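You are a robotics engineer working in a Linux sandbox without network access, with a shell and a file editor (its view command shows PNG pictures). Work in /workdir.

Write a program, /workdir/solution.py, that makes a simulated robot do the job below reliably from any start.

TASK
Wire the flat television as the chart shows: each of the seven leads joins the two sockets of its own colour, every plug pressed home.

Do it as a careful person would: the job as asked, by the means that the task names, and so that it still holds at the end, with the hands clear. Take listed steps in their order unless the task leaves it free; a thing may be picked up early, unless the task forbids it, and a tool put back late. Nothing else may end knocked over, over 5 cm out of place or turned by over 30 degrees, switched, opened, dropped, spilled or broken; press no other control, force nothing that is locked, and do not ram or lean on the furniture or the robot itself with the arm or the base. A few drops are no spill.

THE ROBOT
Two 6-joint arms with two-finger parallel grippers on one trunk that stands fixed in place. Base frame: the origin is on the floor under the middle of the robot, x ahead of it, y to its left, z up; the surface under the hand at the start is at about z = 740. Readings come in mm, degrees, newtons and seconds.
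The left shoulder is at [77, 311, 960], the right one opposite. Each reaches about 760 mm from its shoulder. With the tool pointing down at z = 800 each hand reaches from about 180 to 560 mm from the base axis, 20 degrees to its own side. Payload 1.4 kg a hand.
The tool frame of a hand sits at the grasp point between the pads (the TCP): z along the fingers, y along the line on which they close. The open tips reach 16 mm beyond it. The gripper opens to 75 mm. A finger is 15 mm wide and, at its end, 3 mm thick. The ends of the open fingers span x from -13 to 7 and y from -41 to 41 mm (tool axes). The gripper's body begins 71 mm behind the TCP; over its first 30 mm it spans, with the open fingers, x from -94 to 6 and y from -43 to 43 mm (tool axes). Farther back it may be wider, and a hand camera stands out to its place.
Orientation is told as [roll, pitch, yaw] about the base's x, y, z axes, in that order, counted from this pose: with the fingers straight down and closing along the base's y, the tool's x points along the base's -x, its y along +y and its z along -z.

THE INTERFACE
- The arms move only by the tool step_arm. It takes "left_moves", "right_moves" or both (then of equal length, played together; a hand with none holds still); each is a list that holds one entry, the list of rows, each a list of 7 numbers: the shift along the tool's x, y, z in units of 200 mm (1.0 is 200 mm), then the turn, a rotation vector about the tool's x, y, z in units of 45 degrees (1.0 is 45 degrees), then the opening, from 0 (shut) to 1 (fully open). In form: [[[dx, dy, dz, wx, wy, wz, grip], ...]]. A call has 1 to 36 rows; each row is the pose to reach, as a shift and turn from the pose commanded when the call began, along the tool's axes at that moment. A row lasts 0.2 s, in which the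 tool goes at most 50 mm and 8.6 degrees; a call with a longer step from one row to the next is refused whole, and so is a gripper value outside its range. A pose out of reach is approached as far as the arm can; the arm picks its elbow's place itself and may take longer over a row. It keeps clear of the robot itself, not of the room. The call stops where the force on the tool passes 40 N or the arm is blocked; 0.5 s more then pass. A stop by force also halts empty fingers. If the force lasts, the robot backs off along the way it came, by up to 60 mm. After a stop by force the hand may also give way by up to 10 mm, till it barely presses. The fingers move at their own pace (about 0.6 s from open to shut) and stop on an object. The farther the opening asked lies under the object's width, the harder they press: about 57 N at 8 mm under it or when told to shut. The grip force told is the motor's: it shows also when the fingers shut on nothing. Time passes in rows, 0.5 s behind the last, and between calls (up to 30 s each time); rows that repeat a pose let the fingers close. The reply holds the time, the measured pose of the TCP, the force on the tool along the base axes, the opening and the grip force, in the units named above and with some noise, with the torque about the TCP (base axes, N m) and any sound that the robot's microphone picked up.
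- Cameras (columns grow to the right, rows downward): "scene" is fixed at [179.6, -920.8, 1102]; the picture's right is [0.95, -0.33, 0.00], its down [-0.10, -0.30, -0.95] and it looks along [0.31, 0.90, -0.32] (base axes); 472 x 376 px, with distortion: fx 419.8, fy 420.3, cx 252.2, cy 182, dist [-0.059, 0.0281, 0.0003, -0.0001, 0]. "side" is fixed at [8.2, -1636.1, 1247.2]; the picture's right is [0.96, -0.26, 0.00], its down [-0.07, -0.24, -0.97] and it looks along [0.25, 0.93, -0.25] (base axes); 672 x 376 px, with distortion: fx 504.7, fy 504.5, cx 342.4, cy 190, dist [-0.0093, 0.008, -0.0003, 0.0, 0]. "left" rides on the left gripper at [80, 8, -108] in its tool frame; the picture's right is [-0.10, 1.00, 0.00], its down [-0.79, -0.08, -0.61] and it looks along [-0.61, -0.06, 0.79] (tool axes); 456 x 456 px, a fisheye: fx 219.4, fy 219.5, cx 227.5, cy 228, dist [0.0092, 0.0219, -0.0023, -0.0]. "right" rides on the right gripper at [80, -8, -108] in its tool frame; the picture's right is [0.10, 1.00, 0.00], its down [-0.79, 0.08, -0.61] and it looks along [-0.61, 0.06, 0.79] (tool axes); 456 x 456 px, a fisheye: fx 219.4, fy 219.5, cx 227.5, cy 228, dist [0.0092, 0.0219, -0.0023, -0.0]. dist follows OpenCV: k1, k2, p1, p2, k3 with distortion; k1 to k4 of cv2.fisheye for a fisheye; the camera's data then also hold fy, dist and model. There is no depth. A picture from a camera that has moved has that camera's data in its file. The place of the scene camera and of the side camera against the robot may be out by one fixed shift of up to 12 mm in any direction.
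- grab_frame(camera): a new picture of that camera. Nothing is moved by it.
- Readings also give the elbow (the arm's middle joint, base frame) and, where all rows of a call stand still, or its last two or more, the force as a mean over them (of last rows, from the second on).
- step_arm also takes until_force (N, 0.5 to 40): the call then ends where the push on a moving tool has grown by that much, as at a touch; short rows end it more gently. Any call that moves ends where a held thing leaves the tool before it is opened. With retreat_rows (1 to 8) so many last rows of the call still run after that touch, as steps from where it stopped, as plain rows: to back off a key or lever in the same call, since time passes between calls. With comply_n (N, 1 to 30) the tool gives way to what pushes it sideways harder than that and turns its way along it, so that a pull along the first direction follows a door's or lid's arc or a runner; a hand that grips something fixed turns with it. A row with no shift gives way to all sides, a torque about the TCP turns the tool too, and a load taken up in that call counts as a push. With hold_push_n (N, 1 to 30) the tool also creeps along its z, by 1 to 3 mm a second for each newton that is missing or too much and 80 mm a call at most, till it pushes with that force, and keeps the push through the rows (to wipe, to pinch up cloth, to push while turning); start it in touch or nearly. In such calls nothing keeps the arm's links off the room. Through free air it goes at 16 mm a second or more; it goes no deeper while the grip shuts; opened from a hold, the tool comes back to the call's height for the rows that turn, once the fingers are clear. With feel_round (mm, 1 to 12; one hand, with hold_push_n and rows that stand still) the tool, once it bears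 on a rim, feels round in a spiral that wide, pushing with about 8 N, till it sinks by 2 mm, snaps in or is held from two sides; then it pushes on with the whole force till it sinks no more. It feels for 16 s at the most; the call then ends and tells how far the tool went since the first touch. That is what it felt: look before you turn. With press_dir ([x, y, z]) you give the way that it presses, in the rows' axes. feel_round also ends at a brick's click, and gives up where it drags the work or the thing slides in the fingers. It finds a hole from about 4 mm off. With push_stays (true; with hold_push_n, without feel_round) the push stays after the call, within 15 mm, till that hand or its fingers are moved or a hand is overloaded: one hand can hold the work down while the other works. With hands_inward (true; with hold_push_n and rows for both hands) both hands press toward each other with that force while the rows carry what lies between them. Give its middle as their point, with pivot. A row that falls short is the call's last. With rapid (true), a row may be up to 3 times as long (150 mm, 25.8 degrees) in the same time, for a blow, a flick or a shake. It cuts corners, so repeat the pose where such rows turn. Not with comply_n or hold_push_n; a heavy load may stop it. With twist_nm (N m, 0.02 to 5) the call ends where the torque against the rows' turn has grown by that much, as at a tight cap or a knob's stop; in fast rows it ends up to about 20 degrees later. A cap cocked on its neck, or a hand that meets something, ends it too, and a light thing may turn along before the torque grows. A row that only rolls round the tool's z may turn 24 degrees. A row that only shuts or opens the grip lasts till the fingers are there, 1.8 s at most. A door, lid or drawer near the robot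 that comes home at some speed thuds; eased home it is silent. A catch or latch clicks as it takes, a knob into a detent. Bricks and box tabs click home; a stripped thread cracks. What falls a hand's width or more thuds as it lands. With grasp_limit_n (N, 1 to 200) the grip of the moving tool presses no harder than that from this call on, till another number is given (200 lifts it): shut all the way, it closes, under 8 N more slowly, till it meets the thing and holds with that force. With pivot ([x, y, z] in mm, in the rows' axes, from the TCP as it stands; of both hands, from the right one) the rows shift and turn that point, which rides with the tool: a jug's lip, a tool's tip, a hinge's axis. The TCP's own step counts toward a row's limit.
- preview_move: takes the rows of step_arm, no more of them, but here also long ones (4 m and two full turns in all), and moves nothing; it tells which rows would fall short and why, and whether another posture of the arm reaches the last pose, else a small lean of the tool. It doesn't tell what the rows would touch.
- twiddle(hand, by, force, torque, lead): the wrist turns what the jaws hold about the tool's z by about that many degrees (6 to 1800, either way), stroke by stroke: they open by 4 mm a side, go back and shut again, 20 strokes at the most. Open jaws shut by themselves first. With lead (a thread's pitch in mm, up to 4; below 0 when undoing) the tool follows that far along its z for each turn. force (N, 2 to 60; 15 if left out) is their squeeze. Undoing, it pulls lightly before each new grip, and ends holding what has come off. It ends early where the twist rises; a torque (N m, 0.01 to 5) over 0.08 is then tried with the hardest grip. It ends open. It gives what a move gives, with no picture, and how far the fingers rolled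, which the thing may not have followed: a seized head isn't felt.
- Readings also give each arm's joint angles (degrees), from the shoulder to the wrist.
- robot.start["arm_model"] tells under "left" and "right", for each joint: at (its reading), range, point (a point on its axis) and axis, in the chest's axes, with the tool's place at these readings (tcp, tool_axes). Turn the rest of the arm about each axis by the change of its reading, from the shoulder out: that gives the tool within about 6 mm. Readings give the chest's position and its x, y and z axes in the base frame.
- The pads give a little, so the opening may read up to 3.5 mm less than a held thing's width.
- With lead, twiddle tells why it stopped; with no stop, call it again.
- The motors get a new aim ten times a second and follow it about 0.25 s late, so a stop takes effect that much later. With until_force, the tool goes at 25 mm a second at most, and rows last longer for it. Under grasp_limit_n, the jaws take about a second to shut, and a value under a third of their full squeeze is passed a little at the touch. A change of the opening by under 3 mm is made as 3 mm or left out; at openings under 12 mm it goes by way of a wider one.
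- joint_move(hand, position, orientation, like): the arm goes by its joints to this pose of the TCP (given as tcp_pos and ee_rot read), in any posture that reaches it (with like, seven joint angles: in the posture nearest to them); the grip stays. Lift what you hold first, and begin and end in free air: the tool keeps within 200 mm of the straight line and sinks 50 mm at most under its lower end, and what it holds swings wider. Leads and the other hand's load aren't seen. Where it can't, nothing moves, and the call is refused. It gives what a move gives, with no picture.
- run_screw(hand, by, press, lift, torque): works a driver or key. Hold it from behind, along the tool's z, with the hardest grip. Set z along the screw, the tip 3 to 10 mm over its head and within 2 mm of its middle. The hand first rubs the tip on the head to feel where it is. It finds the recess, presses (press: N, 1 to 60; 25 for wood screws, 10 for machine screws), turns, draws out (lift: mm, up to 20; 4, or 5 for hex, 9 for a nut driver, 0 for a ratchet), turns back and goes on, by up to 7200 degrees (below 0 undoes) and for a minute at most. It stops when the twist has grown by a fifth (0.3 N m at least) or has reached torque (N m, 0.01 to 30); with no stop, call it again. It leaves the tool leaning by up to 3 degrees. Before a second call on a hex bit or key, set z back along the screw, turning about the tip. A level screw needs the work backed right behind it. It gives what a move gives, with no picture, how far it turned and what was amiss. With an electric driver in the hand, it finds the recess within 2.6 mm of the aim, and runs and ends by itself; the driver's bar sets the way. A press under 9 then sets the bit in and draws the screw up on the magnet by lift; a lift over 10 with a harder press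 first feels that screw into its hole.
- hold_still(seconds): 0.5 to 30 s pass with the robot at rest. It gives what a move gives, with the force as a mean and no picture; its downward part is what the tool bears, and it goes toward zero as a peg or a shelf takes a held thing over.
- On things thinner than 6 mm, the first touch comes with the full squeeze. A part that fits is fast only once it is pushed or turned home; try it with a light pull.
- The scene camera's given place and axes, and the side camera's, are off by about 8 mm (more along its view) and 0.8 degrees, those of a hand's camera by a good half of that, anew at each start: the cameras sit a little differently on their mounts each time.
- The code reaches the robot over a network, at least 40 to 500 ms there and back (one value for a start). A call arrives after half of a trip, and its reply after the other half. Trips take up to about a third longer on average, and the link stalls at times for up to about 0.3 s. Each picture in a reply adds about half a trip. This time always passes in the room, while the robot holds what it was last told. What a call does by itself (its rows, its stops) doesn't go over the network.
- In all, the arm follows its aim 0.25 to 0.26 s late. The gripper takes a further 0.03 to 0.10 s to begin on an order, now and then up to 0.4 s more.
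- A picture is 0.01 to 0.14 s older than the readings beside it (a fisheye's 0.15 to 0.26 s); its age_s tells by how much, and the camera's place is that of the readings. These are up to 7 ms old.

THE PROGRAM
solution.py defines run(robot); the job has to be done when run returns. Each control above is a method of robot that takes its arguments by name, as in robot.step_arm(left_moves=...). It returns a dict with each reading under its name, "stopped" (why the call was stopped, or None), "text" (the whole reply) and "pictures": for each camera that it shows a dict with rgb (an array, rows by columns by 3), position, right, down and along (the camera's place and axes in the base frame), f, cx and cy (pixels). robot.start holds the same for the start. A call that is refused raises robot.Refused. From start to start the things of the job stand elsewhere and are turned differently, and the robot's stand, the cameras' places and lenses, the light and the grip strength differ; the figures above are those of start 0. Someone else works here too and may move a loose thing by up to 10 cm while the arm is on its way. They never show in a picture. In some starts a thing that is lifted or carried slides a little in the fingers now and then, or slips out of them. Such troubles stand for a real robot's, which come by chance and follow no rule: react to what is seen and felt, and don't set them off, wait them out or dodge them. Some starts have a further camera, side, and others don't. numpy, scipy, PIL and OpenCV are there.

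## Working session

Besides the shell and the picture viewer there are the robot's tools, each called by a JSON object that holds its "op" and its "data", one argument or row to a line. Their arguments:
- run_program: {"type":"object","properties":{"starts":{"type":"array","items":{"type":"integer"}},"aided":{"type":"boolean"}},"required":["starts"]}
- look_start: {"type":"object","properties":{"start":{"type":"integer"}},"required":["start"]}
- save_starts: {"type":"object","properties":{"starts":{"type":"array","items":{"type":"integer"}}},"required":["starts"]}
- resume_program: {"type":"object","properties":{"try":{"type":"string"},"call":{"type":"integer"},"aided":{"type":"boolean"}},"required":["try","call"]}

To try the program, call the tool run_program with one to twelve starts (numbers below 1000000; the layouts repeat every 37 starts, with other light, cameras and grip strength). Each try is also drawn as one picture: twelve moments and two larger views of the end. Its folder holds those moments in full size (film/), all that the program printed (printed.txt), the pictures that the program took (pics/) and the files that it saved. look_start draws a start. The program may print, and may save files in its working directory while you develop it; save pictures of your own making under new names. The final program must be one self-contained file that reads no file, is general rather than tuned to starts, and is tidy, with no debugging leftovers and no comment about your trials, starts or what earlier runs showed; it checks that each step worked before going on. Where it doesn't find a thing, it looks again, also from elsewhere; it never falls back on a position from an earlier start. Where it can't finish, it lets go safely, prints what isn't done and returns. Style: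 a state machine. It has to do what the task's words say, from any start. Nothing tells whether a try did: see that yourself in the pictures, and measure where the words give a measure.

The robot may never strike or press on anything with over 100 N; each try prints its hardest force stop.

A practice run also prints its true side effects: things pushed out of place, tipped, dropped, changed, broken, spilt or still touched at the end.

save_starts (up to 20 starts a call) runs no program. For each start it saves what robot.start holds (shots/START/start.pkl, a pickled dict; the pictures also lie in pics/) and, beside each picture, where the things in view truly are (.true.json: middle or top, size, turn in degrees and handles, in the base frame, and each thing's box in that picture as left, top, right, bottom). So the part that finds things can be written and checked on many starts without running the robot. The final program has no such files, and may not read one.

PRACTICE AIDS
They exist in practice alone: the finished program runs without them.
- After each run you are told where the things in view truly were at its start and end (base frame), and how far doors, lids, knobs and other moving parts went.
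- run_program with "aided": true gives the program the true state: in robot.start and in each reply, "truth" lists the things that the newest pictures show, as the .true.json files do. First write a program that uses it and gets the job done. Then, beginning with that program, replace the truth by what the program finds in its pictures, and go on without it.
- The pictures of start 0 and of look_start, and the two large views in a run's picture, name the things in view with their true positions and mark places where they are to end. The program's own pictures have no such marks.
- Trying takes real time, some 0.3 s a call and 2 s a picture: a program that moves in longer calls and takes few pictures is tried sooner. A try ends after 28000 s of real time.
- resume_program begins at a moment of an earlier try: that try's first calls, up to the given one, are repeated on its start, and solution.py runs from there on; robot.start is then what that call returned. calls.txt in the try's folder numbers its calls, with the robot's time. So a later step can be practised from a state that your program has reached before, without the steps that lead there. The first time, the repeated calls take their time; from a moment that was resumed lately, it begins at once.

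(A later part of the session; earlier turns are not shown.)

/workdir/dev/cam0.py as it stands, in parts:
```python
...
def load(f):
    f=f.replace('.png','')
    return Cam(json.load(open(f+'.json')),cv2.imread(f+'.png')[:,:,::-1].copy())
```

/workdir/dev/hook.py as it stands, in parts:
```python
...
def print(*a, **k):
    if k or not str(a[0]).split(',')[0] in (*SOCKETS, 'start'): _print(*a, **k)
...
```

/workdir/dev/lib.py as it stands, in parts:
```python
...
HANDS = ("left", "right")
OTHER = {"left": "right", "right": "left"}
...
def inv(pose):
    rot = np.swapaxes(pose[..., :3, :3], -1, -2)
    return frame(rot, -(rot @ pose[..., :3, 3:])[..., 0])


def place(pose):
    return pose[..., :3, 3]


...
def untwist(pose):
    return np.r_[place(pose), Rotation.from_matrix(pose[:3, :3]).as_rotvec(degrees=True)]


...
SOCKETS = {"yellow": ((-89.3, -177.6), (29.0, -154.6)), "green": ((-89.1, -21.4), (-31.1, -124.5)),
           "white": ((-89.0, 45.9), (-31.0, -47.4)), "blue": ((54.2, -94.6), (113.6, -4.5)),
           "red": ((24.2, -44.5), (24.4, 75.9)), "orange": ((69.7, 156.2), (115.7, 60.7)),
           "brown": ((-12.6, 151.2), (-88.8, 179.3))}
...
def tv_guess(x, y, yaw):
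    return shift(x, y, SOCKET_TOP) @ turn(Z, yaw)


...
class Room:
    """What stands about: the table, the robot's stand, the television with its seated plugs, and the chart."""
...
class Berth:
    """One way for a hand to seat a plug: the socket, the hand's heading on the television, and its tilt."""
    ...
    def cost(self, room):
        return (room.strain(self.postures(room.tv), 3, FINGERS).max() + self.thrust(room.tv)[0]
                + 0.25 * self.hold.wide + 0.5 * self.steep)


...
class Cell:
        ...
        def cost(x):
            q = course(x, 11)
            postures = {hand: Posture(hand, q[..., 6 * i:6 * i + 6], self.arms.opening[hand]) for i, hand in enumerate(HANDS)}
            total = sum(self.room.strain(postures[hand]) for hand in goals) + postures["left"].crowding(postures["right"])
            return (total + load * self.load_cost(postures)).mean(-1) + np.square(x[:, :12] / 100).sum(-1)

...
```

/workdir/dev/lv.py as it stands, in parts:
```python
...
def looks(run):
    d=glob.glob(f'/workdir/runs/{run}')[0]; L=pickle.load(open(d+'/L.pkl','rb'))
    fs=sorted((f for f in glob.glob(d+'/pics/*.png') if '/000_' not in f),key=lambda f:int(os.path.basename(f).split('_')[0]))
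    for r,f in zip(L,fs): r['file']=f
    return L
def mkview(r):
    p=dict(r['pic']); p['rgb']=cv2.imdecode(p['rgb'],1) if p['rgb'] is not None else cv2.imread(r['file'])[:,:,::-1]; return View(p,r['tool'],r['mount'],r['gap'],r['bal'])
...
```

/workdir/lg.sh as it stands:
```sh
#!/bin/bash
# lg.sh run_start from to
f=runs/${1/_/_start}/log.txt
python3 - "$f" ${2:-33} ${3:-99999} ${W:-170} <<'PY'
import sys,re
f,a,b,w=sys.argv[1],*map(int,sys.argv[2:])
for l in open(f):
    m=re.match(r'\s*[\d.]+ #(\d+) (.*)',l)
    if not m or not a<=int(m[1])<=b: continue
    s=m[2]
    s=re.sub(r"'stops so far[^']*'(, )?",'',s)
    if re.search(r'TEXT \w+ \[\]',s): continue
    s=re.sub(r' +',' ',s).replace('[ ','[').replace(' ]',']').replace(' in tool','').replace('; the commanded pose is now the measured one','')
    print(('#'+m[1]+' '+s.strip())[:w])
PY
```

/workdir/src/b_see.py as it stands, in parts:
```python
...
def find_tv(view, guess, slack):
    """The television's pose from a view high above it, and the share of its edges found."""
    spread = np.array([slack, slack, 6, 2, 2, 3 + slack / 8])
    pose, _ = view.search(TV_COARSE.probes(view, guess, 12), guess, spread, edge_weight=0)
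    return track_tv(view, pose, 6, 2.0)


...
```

```bash
cd /workdir/dev; cat > feas2.py <<'E'
from u import *
T=pickle.load(open('tvs.pkl','rb'))
r=Room()
print('per colour: same-hand best (sum) / two-hand best (sum)')
for k,(x,y,a) in T.items():
    r.tv=tv_guess(x,y,a); row=[]
    for c in SOCKETS:
        C={(h,i,yaw,t):Berth(h,c,i,yaw,t).cost(r) for h in HANDS for i in (0,1) for yaw in (-90,0,90) for t in (52,40)}
        def b(h,i): return min(C[h,i,yaw,t] for yaw in (-90,0,90) for t in (52,40))
        an=min(b(h,0)+b(h,1) for h in HANDS)
        tw=min(b(h,0)+b(OTHER[h],1) for h in HANDS)
        row.append(f'{c[:3]} {min(an,9):.1f}/{min(tw,9):.1f}')
    print(k,int(x),int(y),int(a),' '.join(row))
E
time python feas2.py
```

```text
per colour: same-hand best (sum) / two-hand best (sum)
0 447 -19 -10 yel 0.0/0.0 gre 0.0/0.0 whi 0.0/0.0 blu 0.0/0.3 red 0.0/0.0 ora 0.3/0.4 bro 0.0/0.0
1 306 53 2 yel 0.2/0.2 gre 0.9/0.9 whi 0.9/0.9 blu 0.0/0.0 red 0.0/0.0 ora 0.0/0.0 bro 0.4/0.4
2 414 23 2 yel 0.0/0.0 gre 0.0/0.0 whi 0.0/0.0 blu 0.0/0.0 red 0.0/0.0 ora 0.0/0.4 bro 0.0/0.0
3 396 101 -3 yel 0.0/0.0 gre 0.0/0.0 whi 0.0/0.0 blu 0.0/0.0 red 0.0/0.0 ora 0.0/9.0 bro 1.2/9.0
4 417 -1 -8 yel 0.0/0.0 gre 0.0/0.0 whi 0.0/0.0 blu 0.0/0.0 red 0.0/0.0 ora 0.1/0.1 bro 0.0/0.0
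5 399 107 -1 yel 0.0/0.0 gre 0.0/0.0 whi 0.0/0.0 blu 0.0/0.0 red 0.0/0.0 ora 0.0/9.0 bro 0.8/9.0
6 357 38 10 yel 0.0/0.0 gre 0.0/0.0 whi 0.0/0.0 blu 0.0/0.0 red 0.0/0.0 ora 0.0/0.1 bro 0.1/0.1
7 402 128 4 yel 0.0/0.0 gre 0.0/0.0 whi 0.0/0.0 blu 0.0/0.0 red 0.0/0.0 ora 0.0/9.0 bro 0.5/9.0
8 489 50 1 yel 0.0/0.0 gre 0.0/0.0 whi 0.0/0.0 blu 0.5/0.3 red 0.0/0.0 ora 0.2/9.0 bro 0.0/9.0
9 489 77 -5 yel 0.0/0.0 gre 0.0/0.0 whi 0.0/0.0 blu 0.5/0.2 red 0.0/0.0 ora 0.5/9.0 bro 0.5/9.0
10 444 26 -6 yel 0.0/0.0 gre 0.0/0.0 whi 0.0/0.0 blu 0.1/0.2 red 0.0/0.0 ora 0.2/9.0 bro 0.0/0.0
11 474 -28 -14 yel 0.0/0.0 gre 0.0/0.0 whi 0.0/0.0 blu 0.0/0.5 red 0.0/0.0 ora 0.5/9.0 bro 0.0/0.0
12 468 89 7 yel 0.0/0.0 gre 0.0/0.0 whi 0.0/0.0 blu 0.1/0.2 red 0.0/0.0 ora 0.0/9.0 bro 0.0/9.0
13 426 137 1 yel 0.0/0.0 gre 0.0/0.0 whi 0.0/0.0 blu 0.0/0.0 red 0.0/0.0 ora 0.1/9.0 bro 1.0/9.0
14 399 98 2 yel 0.0/0.0 gre 0.0/0.0 whi 0.0/0.0 blu 0.0/0.0 red 0.0/0.0 ora 0.0/9.0 bro 0.5/0.1
15 474 26 2 yel 0.0/0.0 gre 0.0/0.0 whi 0.0/0.0 blu 0.4/0.2 red 0.0/0.0 ora 0.2/9.0 bro 0.0/0.0
16 399 89 10 yel 0.0/0.0 gre 0.0/0.0 whi 0.0/0.0 blu 0.0/0.0 red 0.0/0.0 ora 0.0/9.0 bro 0.0/0.0
17 438 -13 -2 yel 0.0/0.0 gre 0.0/0.0 whi 0.0/0.0 blu 0.0/0.2 red 0.0/0.0 ora 0.1/0.3 bro 0.0/0.0
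18 345 155 2 yel 0.1/0.1 gre 0.0/0.0 whi 0.0/0.0 blu 0.0/0.0 red 0.0/0.0 ora 0.5/9.0 bro 1.3/9.0
19 402 26 -3 yel 0.0/0.0 gre 0.0/0.0 whi 0.0/0.0 blu 0.0/0.0 red 0.0/0.0 ora 0.0/0.3 bro 0.0/0.0
real	0m6.137s
user	0m6.206s
sys	0m0.067s
```

```bash
cd /workdir; W=210 ./lg.sh 025_4 140 156 | grep -v "plug . 0"; R=228 S=400 RAW=1 N=3 python dev/lv.py 025_4:143-151 ; ls runs/025_start4/film
```

```text
#140 TAKE_HANGING yellow ('right', ('yellow', 1), 90, False) {'left': (52, 90)}
#140 offer 0.23 [359. 23. 1062.] [-92. 39. 29.]
#143 gripcost 0.78 jostle 0.00 [-14. 63. 22.]
#145 fused tilt 50 vert 17 17
#145 gripcost 0.57 jostle 0.00 [-16. 62. 16.]
#147 fused tilt 51 vert 17 17
#147 gripcost 0.73 jostle 0.00 [-16. 62. 16.]
#149 fused tilt 52 vert 17 17
#149 gripcost 0.63 jostle 0.00 [-16. 62. 16.]
#151 fused tilt 52 vert 16 16
#152 grip right 0 gap 12.2 z [357.8 1. 881.9]
#153 SEAT yellow ('right', ('yellow', 1), 90, False) {'left': (52, 90), 'right': (0, 53)}
#154 TEXT step_arm ['heard: pop']
#155 SETBACK the sockets cannot be made out
#155 RECOVER yellow {'left': (52, 90), 'right': (0, 53)}
#155 INSPECT yellow ('right', ('yellow', 1), 90, False) {'left': (52, 90), 'right': (0, 53)}
#155 SEAT yellow ('right', ('yellow', 1), 90, False) {'left': (52, 90), 'right': (0, 53)}
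00_0s.png
01_28s.png
02_51s.png
03_87s.png
04_119s.png
05_158s.png
06_204s.png
07_263s.png
08_329s.png
09_441s.png
10_550s.png
11_650s.png
```

View /workdir/v/a.png

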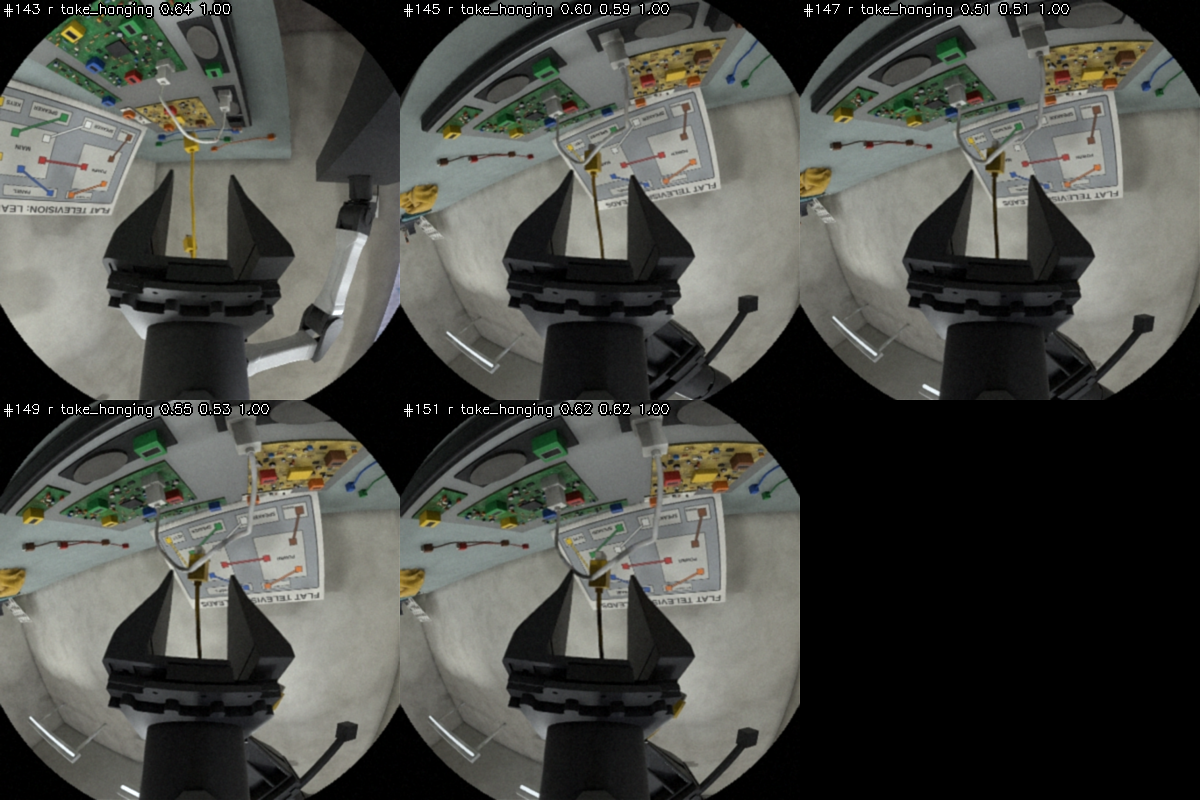

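```bash
cd /workdir; grep -n "^def \|^class \|    def " src/b_see.py | tr '\n' ';' | cut -c1-2500; echo; sed -n '/^def find_tv/,/^def fit_offsets/p;/^def track_tv/,/^$/p;/^def is_plugged/,/^$/p' src/b_see.py; cd dev; cat > t9.py <<'E'
from lv import *
L=looks('025_start4')
for r in L:
    if r['n'] in (120,155,198,221,240):
        v=mkview(r); t0=time.process_time(); tv,f=find_tv(v,r['tv'],80); print(r['n'],r['state'],round(f,2),untwist(inv(r['tv'])@tv),place(r['tool']),round(time.process_time()-t0,1))
E
python t9.py
```

```text
15:def sample(image, uv, channel=None):;27:def ramp(x, low, high):;31:def colour_cues(rgb):;43:class View:;46:    def __init__(self, picture, tool, mount, gap, balance):;54:    def project(self, points):;61:    def ray(self, uv):;70:    def cues(self):;74:    def grain(self):;83:    def free(self):;92:    def sees(self, uv):;95:    def find_edges(self, uv, normal, cue, reach):;112:    def fit(self, outline, pose, prior, spread, reaches=(5, 3, 2, 2, 1.5)):;140:    def rate(self, probes, poses, edge_weight=1.0):;159:    def search(self, probes, prior, spread, about=None, count=2500, edge_weight=1.0):;174:def finger_outline(gap, side, root=False):;179:def along_line(corners, step):;189:def calibrate_mount(view, nominal):;205:class Boxes:;208:    def __init__(self, boxes, step):;228:    def hidden(self, points, eye):;236:    def outline(self, view, pose, masked=True):;255:    def probes(self, view, pose, depth, most=160, masked=False):;284:def tv_guess(x, y, yaw):;288:def find_tv(view, guess, slack):;295:def track_tv(view, prior, slack, tilt):;313:def roll_between(a, b):;318:def plug_faces(eye):;329:class PlugPatch:;332:    def __init__(self, view, colour, pose):;347:    def blur(self, flat, width=1.05):;351:    def draw(self, poses):;363:    def improve(self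, pose, prior, spread):;410:def spaced(spread, step, most=np.inf):;415:class PlugScan:;419:    def __init__(self, view, colour):;427:    def rate(self, pose, slides=np.zeros((1, 2), int)):;438:    def search(self, prior, spread):;454:def find_plug(view, colour, prior, spread):;480:def is_plugged(view, colour, socket):;488:def fit_offsets(sightings, tv):;490:    def residuals(x):;505:def level(angle):;511:def colour_at(view, colour, points):;516:def plug_likeness(view, colour, points):;529:def cable_likeness(view, colour, points, across):;543:def flat_ground(points):;547:def trace_cable(view, colour, plug, whole, ground):;571:def find_lead(view, colour, allowed, ground=flat_ground, whole=True):;594:def clutter(view, colour, points):;

def find_tv(view, guess, slack):
    """The television's pose from a view high above it, and the share of its edges found."""
    spread = np.array([slack, slack, 6, 2, 2, 3 + slack / 8])
    pose, _ = view.search(TV_COARSE.probes(view, guess, 12), guess, spread, edge_weight=0)
    return track_tv(view, pose, 6, 2.0)


def track_tv(view, prior, slack, tilt):
def track_tv(view, prior, slack, tilt):
    """The television's pose near a prior that may be off by a shift and by a turn about the camera."""
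    """The television's pose near a prior that may be off by a shift and by a turn about the camera."""
    spread = np.array([slack] * 3 + [tilt] * 3)
    spread = np.array([slack] * 3 + [tilt] * 3)
    pose, _ = view.search(TV_WHOLE.probes(view, prior, 4, 220, masked=True), prior, spread, view.pose, 1500, 0.3)
    pose, _ = view.search(TV_WHOLE.probes(view, prior, 4, 220, masked=True), prior, spread, view.pose, 1500, 0.3)
    pose, _ = view.search(TV_FINE.probes(view, pose, 2, 220, masked=True), pose, spread / 3, view.pose, 900, 0.5)
    pose, _ = view.search(TV_FINE.probes(view, pose, 2, 220, masked=True), pose, spread / 3, view.pose, 900, 0.5)
    return view.fit(TV_SHARP.outline, pose, pose, [10, 10, 10, 3, 3, 3], (3, 3, 2, 2, 1.5))
    return view.fit(TV_SHARP.outline, pose, pose, [10, 10, 10, 3, 3, 3], (3, 3, 2, 2, 1.5))



# A plug's frame lies in the middle of its body: z points to the tongue, x across its 13 mm, y across its 16 mm.
PLUG_TIP, PLUG_BACK, SEAT_HEIGHT = 17.0, 10.0, 10.0
PLUG_BOXES = (((0, 0, 13.5), (6.1, 12.1, 7.1)), ((0, 0, 0), (12.9, 16, 20)))
PLUG_RODS = ((2.85, -10, -14.4), (1.6, -14.4, -24))
PLUGS = {colour: Boxes([(*PLUG_BOXES[0], "none"), (*PLUG_BOXES[1], colour if colour in HUES else "none")], 1.8)
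         for colour in SOCKETS}
PLUG_SKETCH = Boxes([(*box, "dark") for box in (*PLUG_BOXES, ((0, 0, -18), (3, 3, 16)))], 3.5)
OPPONENT = unit(np.array([(1, 1, 1), (1, -1, 0), (1, 1, -2.0)]))


def roll_between(a, b):
    """How far plug b is turned about its axis against plug a; half a turn makes no difference."""
    return (heading((inv(a) @ b)[..., :3, 0]) + 90) % 180 - 90


def plug_faces(eye):
    """The corners of the eight faces that a plug turns to an eye: tongue, body, then boot and cable."""
    faces, square, across = [], np.array([(1, 1), (1, -1), (-1, -1), (-1, 1)]), unit(np.cross(Z, eye))
    for middle, size in PLUG_BOXES:
        for axis, side in enumerate(np.where(eye > middle, 1, -1)):
            faces.append(middle + np.roll(np.c_[np.full(4, side), square * [1, side]], axis, 1) * size / 2)
    for radius, near, far in PLUG_RODS:
        faces.append(np.outer([near, far, far, near], Z) + np.outer(square[:, 0] * radius, across))
    return np.vstack(faces)


class PlugPatch:
    """The part of a picture round a plug, to be matched by a drawing of that plug."""

    def __init__(self, view, colour, pose):
        uv = view.project(put(pose, [(x, y, z) for x in (-9, 9) for y in (-9, 9) for z in (-21, 18)]))
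        limit = np.array(view.rgb.shape[1::-1])
        self.corner = np.clip(uv.min(0) - 9, 0, limit - 20).astype(int)
        end = np.clip(uv.max(0) + 9, self.corner + 20, np.minimum(limit, self.corner + 120)).astype(int)
        box = np.s_[self.corner[1]:end[1], self.corner[0]:end[0]]
        self.view, self.shape = view, view.rgb[box].shape[:2]
        self.image = view.rgb[box].reshape(-1, 3) @ OPPONENT.T
        self.free = cv2.erode(view.free[box], np.ones((3, 3))).ravel()
        self.cue = view.cues[box][..., CUES.index(colour)].ravel()
        self.pixels = np.indices(self.shape)[::-1].reshape(2, -1).astype(np.float32)
        middle, front = view.project(put(pose, [0 * Z, PLUG_BACK * Z])) - self.corner
        along = np.clip((self.pixels.T - middle) @ unit(front - middle) / (norm(front - middle) + 3), -1.2, 1.2)
        self.shading = np.c_[along, along ** 2 - 0.3]

    def blur(self, flat, width=1.05):
        image = np.ascontiguousarray(flat.reshape(*self.shape, -1), np.float32)
        return cv2.GaussianBlur(image, (0, 0), width).reshape(len(flat), -1)

    def draw(self, poses):
        """For each pose and face, the share of each pixel that the face covers."""
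        eye = put(inv(poses[0]), [self.view.eye])[0]
        corners = self.view.project(put(poses, plug_faces(eye))).reshape(-1, 8, 4, 2) - self.corner
        normal = (unit(np.roll(corners, -1, -2) - corners)[..., ::-1] * [-1, 1]).astype(np.float32)
        inside = np.clip(normal @ self.pixels - (normal * corners).sum(-1, keepdims=True).astype(np.float32), -0.5, 0.5)
        cover, rest = np.maximum(inside[:, :, :2] + inside[:, :, 2:], 0).prod(2), 1
        for part in np.argsort([10 - eye[2], 0, eye[2] + 10]):
            cover[:, 3 * part:3 * part + 3] *= rest
            rest = rest - cover[:, 3 * part:3 * part + 3].sum(1, keepdims=True)
        return cover

    def improve(self, pose, prior, spread):
        """One step towards the pose whose drawing matches best; returns it and the mismatch before the step."""
        nudge = np.array([0.2, 0.2, 0.2, 1, 1, 1])
        covers = self.draw(pose @ twist(np.vstack([np.zeros(6), np.diag(nudge)])))
        faces = self.blur(covers[0].T)
        through = 1 - faces.sum(1, keepdims=True)

        # What lies behind the plug is guessed from the pixels round it, and trusted as far as these are alike.
        sums = ramp(through, 0.96, 1) * np.c_[self.image, self.image ** 2, np.ones(len(faces))]
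        sums = self.blur(sums, 2) + 0.01 * self.blur(sums, 6) + 1e-4 * sums.mean(0) + 1e-9
        behind, squares = np.split(sums[:, :6] / sums[:, 6:], 2, 1)
        base = np.average(self.image, 0, faces[:, 3:6].sum(1) ** 4 * self.free * (0.05 + self.cue) + 1e-6)
        noise = np.square((0.03 + 0.05 * norm(base)) * np.array([1, 0.6, 0.6]))
        variance = noise + 3 * through ** 2 * np.maximum(squares - behind ** 2, 0)

        # Each face has one shade of the body's colour, or of grey; the light may fade along the plug.
        wanted, weight = self.image - through * behind, self.free[:, None] / variance
        shades = tints = np.array([base[0] * X] * 3 + [base] * 5) + 1e-3 * X
        ridge, light = np.array([0.5, 10, 10]) / noise, np.ones((len(faces), 1))
        for _ in range(3):
            lit = faces * light
            weighted = lit.T * weight.T[:, None]
            normal = weighted @ lit + ridge[:, None, None] * np.eye(8)
            usual = np.c_[tints[:, 0], tints[:, 1:] * np.maximum(shades[:, :1] / tints[:, :1], 0.1)]
            shades = np.linalg.solve(normal, weighted @ wanted.T[..., None] + (ridge * usual).T[..., None])[..., 0].T
            plain = faces @ shades
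            trust = weight * plain * (1 - through) ** 8
            fade = np.linalg.solve(self.shading.T * (trust * plain).sum(1) @ self.shading + 2000 * np.eye(2),
                                   self.shading.T @ (trust * (wanted - plain)).sum(1))
            light = 1 + self.shading @ fade[:, None]
            residual = wanted - light * plain
            misfit = (residual ** 2 / variance).sum(1) / 4
            weight = (self.free / (1 + misfit))[:, None] / variance

        change = (covers[1:] - covers[0]) / nudge[:, None, None].astype(np.float32)
        slope = self.blur((np.c_[shades, np.ones(8)].T.astype(np.float32) @ change).T).reshape(-1, 4, 6)
        slope = np.swapaxes(slope[:, :3] * light[..., None] - slope[:, 3:] * behind[..., None], 0, 1)
        slope = slope - lit @ np.linalg.solve(normal, weighted @ slope)
        pull = np.swapaxes(slope * weight.T[..., None], 1, 2) / 2
        away, stiffness = untwist(inv(prior) @ pose), 1 / np.square(spread)
        step = np.linalg.solve((pull @ slope).sum(0) + np.diag(stiffness),
                               1.5 * (pull @ residual.T[..., None]).sum(0)[:, 0] - stiffness * away)
        mismatch = (self.free @ (np.log1p(misfit) + np.log(variance / noise).sum(1) / 8)
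                    + (ridge * np.square(shades - usual)).sum() / 4 + 2 * np.square(away) @ stiffness)
        return pose @ twist(step), mismatch


def spaced(spread, step, most=np.inf):
    count = int(min(1.7 * spread, most) / step + 0.5)
    return step * np.arange(-count, count + 1)


class PlugScan:
    """Rates sketches of a plug, slid over a picture, by the run of the edges and by the colour inside."""
    INSIDE, RIM = np.array([(x, y, z) for x in (-4, 4) for y in (-5, 5) for z in (-7, -2, 2, 7)], float), 150

    def __init__(self, view, colour):
        if colour in HUES:
            tint = view.cues[..., CUES.index(colour)] - 0.7
        else:
            tint = -view.cues[..., :len(HUES)].max(-1) - ramp(view.cues[..., CUES.index("dark")], 0.7, 1)
        maps = np.moveaxis(np.dstack([view.grain, tint]) * view.free, -1, 0)
        self.view, self.maps = view, np.pad(maps, ((0, 0), (self.RIM,) * 2, (self.RIM,) * 2))

    def rate(self, pose, slides=np.zeros((1, 2), int)):
        points, tangent, _, _ = PLUG_SKETCH.outline(self.view, pose, False)
        uv = self.view.project(put(pose, np.vstack([points, self.INSIDE])))
        grain = np.round(heading(self.view.project(put(pose, points + tangent)) - uv[:len(points)]) * GRAINS / 180) % GRAINS
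        u, v = np.clip(uv + 0.5, 0, np.array(self.view.rgb.shape[1::-1]) - 1).astype(int).T + self.RIM
        spots = np.ravel_multi_index((np.r_[grain, [GRAINS] * len(self.INSIDE)].astype(int), v, u), self.maps.shape)
        group = np.r_[np.abs(tangent[:, 2]), [2] * len(self.INSIDE)] == np.arange(3)[:, None]
        weights = (group / np.maximum(group.sum(1, keepdims=True), 1)).astype(np.float32)
        across, along, tint = weights @ self.maps.take(spots[:, None] + slides @ [1, self.maps.shape[2]])
        return np.sqrt(np.maximum(across, 0.02) * np.maximum(along, 0.02)) + 0.6 * tint

    def search(self, prior, spread):
        """The pose of the best sketch among many of different sizes and turns."""
        view, width, swing = self.view, spread[:3].max(), spread[3:5].max()
        distance, way, middle = norm(place(prior) - view.eye), unit(place(prior) - view.eye), view.project(place(prior))
        scale = width * view.focal[0] / distance
        slides = np.stack(np.meshgrid(*[spaced(1.6 * scale, 2, self.RIM - 2)] * 2), -1).reshape(-1, 2)
        best = -np.inf, prior
        for roll, depth, tilt in product(spaced(spread[5], 26, 85), spaced(width, 0.09 * distance), spaced(swing, 9)):
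            rot = (turn(way, tilt) @ prior @ turn(Z, roll))[:3, :3]
            score = self.rate(frame(rot, place(prior) + depth * way), slides)
            score -= 0.01 * (np.square(norm(slides) / scale) + np.square([roll / spread[5], depth / width, tilt / swing]).sum())
            if score.max() > best[0]:
                best = score.max(), frame(rot, view.eye + (distance + depth) * view.ray(middle + slides[score.argmax()]))
        return best[1]


def find_plug(view, colour, prior, spread):
    """A plug's pose near a prior (spread: along and about the plug's axes), and how well it fits (0 to 1)."""
    model, spread, pose = PLUGS[colour], np.array(spread, float), prior
    scan = PlugScan(view, colour) if spread[:3].max() > 3 else None
    if scan:
        pose = scan.search(prior, spread)
    patch, guesses = PlugPatch(view, colour, pose), [pose]
    pose = pose @ turn(Z, roll_between(pose, prior))
    depths = (-8, 0, 8) if spread[:3].max() > 8 else (-4, 0, 4)
    for roll in np.arange(-90, 90, 18.0):
        for depth in depths if abs(roll) < 2.5 * spread[5] else ():
            start = shift(depth * unit(place(pose) - view.eye)) @ pose @ turn(Z, roll)
            guess, _ = view.fit(model.outline, start, prior @ turn(Z, roll), np.minimum(spread, 12), (4, 3, 2, 1.5))
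            if all(norm(untwist(inv(other) @ guess) / np.repeat([1.5, 5], 3)) > 1 for other in guesses):
                guesses.append(guess)
    for keep, steps in ((4, 1), (2, 3), (1, 3), (1, 4)):
        ranked = []
        for guess in guesses:
            for _ in range(steps):
                guess, mismatch = patch.improve(guess, prior, spread)
            ranked.append((mismatch, guess))
        guesses = [guess for _, guess in sorted(ranked, key=lambda entry: entry[0])[:keep]]
    found = view.fit(model.outline, guesses[0], guesses[0], np.full(6, 0.05), (1.5,))[1]
    return guesses[0], (found + scan.rate(guesses[0])[0]) / 2 if scan else found


def is_plugged(view, colour, socket):
def is_plugged(view, colour, socket):
    """Whether a picture shows a plug home in this socket."""
    """Whether a picture shows a plug home in this socket."""
    seated = socket @ shift(SEAT_HEIGHT * Z) @ DOWN
    seated = socket @ shift(SEAT_HEIGHT * Z) @ DOWN
    if not view.sees(view.project(place(seated)[None]))[0]:
    if not view.sees(view.project(place(seated)[None]))[0]:
        return False
        return False
    return find_plug(view, colour, seated, (1, 1, 1, 2, 2, 2))[1] > 0.4
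    return find_plug(view, colour, seated, (1, 1, 1, 2, 2, 2))[1] > 0.4



def fit_offsets(sightings, tv):
120 seat 0.38 [ -3.05 -13.19  -1.34   1.13  -1.6    7.52] [335.76  55.72 835.78] 1.4
155 seat 0.74 [ 25.87 -56.04  -2.75  -0.47  -0.35   6.77] [ 422.04 -152.26  843.86] 0.9
198 seat 0.84 [ 24.57 -57.88   3.72  -0.38  -0.28   6.69] [ 310.91 -162.79  849.54] 0.8
221 seat 0.76 [ 23.91 -59.31   3.07  -0.62  -0.09   6.52] [ 317.62 -157.86  853.48] 0.8
240 seat 0.86 [ 25.94 -56.61   2.07  -0.51  -0.12   6.73] [ 433.5  -155.93  853.36] 0.9
```

```bash
cd /workdir; W=140 ./lg.sh 025_3 250 298 | grep -v "opt 6\|fused\|gripcost" | head -40; W=140 ./lg.sh 025_8 260 277 | grep -v "opt 6\|fused\|gripcost" | head; grep -n "JOINT_LOW\s*[,=]" src/a_base.py | head -2; sed -n '/^def attitude(/,/^$/p' src/a_base.py
```

```text
#250 HAND_OVER brown ('left', ('brown', 0), -90, True) {'left': (0, 39)}
#250 offer 0.05 [380. 61. 1072.] [-37. 77. -86.]
#253 plug r -0.06 [91.6 -28.4 57.5] 101 68 d [21.9 -24.8 33.6 -5.1 17.3 69.2] err [-2.2 -7.7 -98.4]
#253 plug r 0.78 [-11.8 -31.8 62.] 94 16 d [17.2 -27.5 -69.8 -4.7 5.1 15.9] err [0.4 -2.3 4.9]
#255 plug r 0.88 [70.4 -36.3 68.7] 84 -29 d [-2.2 -5.3 4. 4.4 -5.5 0.6] err [5.9 -4. 1.3]
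#257 plug r 0.89 [69.3 -0.6 54.] 91 14 d [2.7 5. 3.1 1.6 0.7 -6.1] err [0.1 -6.4 -0.2]
#259 plug r 0.91 [51.6 1.8 38.4] 88 11 d [-2.9 2.1 -1.3 -0.4 -2. 1.2] err [-1.8 -3.2 1.]
#261 plug r 0.91 [57. 1.4 22.4] 88 10 d [0.2 -0.2 0.6 -0.8 -2. 0.1] err [-1.6 -4.4 0.4]
#263 plug r 0.93 [54.2 3.1 20.4] 89 8 d [-4.8 -2.2 -0.5 -0.9 -1. -1.] err [-2. -3.9 1.4]
#265 plug r 0.92 [51.9 2.1 21.1] 89 8 d [-6.9 -2.6 -1.5 -0.3 -1.4 -0.8] err [-2.9 -3. 1.1]
#267 plug r 0.93 [51. 3.1 21.3] 89 6 d [-5.4 -2.6 -2.1 0.2 -1.3 -1.3] err [-2.9 -2.6 1.6]
#269 plug r 0.94 [49.4 3.8 19.] 90 5 d [-3. -3. -3.7 -0.3 0.3 -1.1] err [-2.7 -3.5 1.8]
#269 SETBACK the plug gives way to the fingers
#269 RECOVER brown {'left': (0, 39)}
#270 HAND_OVER brown ('left', ('brown', 0), -90, True) {'left': (0, 39)}
#270 offer 0.05 [336. 53. 1077.] [-44. 77. 96.]
#273 plug r 0.16 [71.4 41.7 52.8] 85 60 d [39.6 -17.7 13.7 -4.5 -2.6 -30.9] err [-136.2 -32.8 -158.6]
#273 plug r -0.19 [58.3 1.6 69.7] 90 -89 d [0. 0. 0. 0. -0. 0.] err [-99.4 -10.3 -144.9]
#273 SETBACK the plug is not where it should be
#273 RECOVER brown {'left': (0, 39)}
#274 HAND_OVER brown ('left', ('brown', 0), -90, True) {'left': (0, 39)}
#274 offer 0.04 [356. 26. 1077.] [-63. 69. -104.]
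#277 plug r -0.20 [69.5 -12.5 73.7] 92 43 d [-4.5 -6.6 2.4 -0.8 2.4 11.4] err [51.6 74. -113.2]
#277 plug r 0.23 [143.4 -38.3 86.7] 73 -47 d [-31.2 -23.3 75.2 -20. -6.2 100.6] err [80.9 87.3 -185.9]
#277 SETBACK the plug is not where it should be
#277 RECOVER brown {'left': (0, 39)}
#278 HAND_OVER brown ('left', ('brown', 0), -90, True) {'left': (0, 39)}
#278 offer 0.04 [337. 40. 1077.] [-76. 72. -100.]
#281 plug r 0.84 [3.1 -25.6 52.5] 97 4 d [6.3 -27.6 -51.9 -2.2 8.7 -27.9] err [-2.9 -3.2 2.1]
#283 plug r 0.82 [52.9 -57. 76.9] 88 -47 d [2.1 -10.1 -1.4 1. -3. 1.2] err [6.5 -7.7 2.]
#285 plug r 0.97 [46.1 -16.2 45.4] 83 1 d [0.6 3.8 0.2 0.4 -3.5 -0.9] err [2.7 -7. 2.1]
#287 plug r 0.96 [62.7 -2.7 25.3] 88 1 d [-0.8 2.9 0.9 -0.3 -2.5 -0.1] err [-1. -5.5 0.3]
#289 plug r 0.94 [56.9 -1.9 17.] 86 -1 d [0.4 -0.1 -0.7 -0.3 -4.2 -1.5] err [-0.9 -5.8 1.]
#291 plug r 0.96 [55.9 0.5 14.2] 87 1 d [-5.1 -0.7 -1.2 -0.8 -2.7 2.1] err [-0.9 -4. 1.6]
#293 plug r 0.93 [55.8 -0.2 13.8] 87 0 d [-3.5 -1.9 -0.1 0. -3.7 -0.9] err [-1. -5.1 1.3]
#295 plug r 0.94 [55. -0.8 14.3] 86 -1 d [-3.8 -2.5 -0.2 -0.6 -3.8 -0.7] err [-0.6 -5.1 0.9]
#297 plug r 0.93 [54.3 -0.4 14.7] 86 -1 d [-4.1 -2.6 -0.1 -0.1 -4.5 -0.6] err [-1. -4.8 1.3]
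#298 grip right 0 gap 1.4 z [387.9 56.2 996.7]
#260 plug l 0.72 [0.6 -0.2 11.5] 52 0 d [1.5 -0.2 -2.9 -1. 0.2 -0.3] err [6. -1.4 1.7]
#260 HAND_OVER blue ('left', ('blue', 1), 0, False) {'left': (0, 52)}
#260 offer 0.05 [346. 81. 1073.] [-47. 78. 87.]
#263 plug r 0.85 [23.8 -34.5 67.8] 67 -9 d [-17.6 45.1 -38.4 -16.1 20.6 -5.3] err [2.4 6.9 1.]
#263 offer 0.10 [440. 72. 1116.] [-18. 66. 105.]
#266 plug r 0.80 [65.3 -11.7 78.3] 80 -86 d [-18.2 -8.7 15.1 -7.3 -11. 34.2] err [4.3 2.2 0.1]
#268 plug r 0.81 [60.1 -82.3 71.4] 83 47 d [-8. -1.5 -2.6 -5.8 -4.8 -14.5] err [6.5 -5.2 -1.3]
#270 plug r 0.91 [45.6 1.1 59.2] 86 61 d [-0.2 4.5 -1.7 -1.3 -0.6 15.] err [9.7 -3.4 1.8]
#272 plug r 0.79 [59.7 1.1 27.8] 90 60 d [1.3 -2.5 0.8 -0.8 -0.5 -0.3] err [6.9 -1.8 -0.2]
#274 plug r 0.78 [57.1 3. 20.6] 89 61 d [0.1 -0.2 -0.3 -1.5 -0.7 0.4] err [6.7 -1.9 0.1]
95:JOINT_LOW = np.array([-148.0, -88, 16, -88, 2, -118])
134:    margin = np.minimum(q - JOINT_LOW, JOINT_HIGH - q).min(-1)
def attitude(yaw, pitch, roll=0.0):
    """The tool turned from fingers-down; a positive pitch lowers its camera."""
    return turn(Z, yaw) @ turn(Y, -np.asarray(pitch)) @ DOWN @ turn(Z, roll)
```

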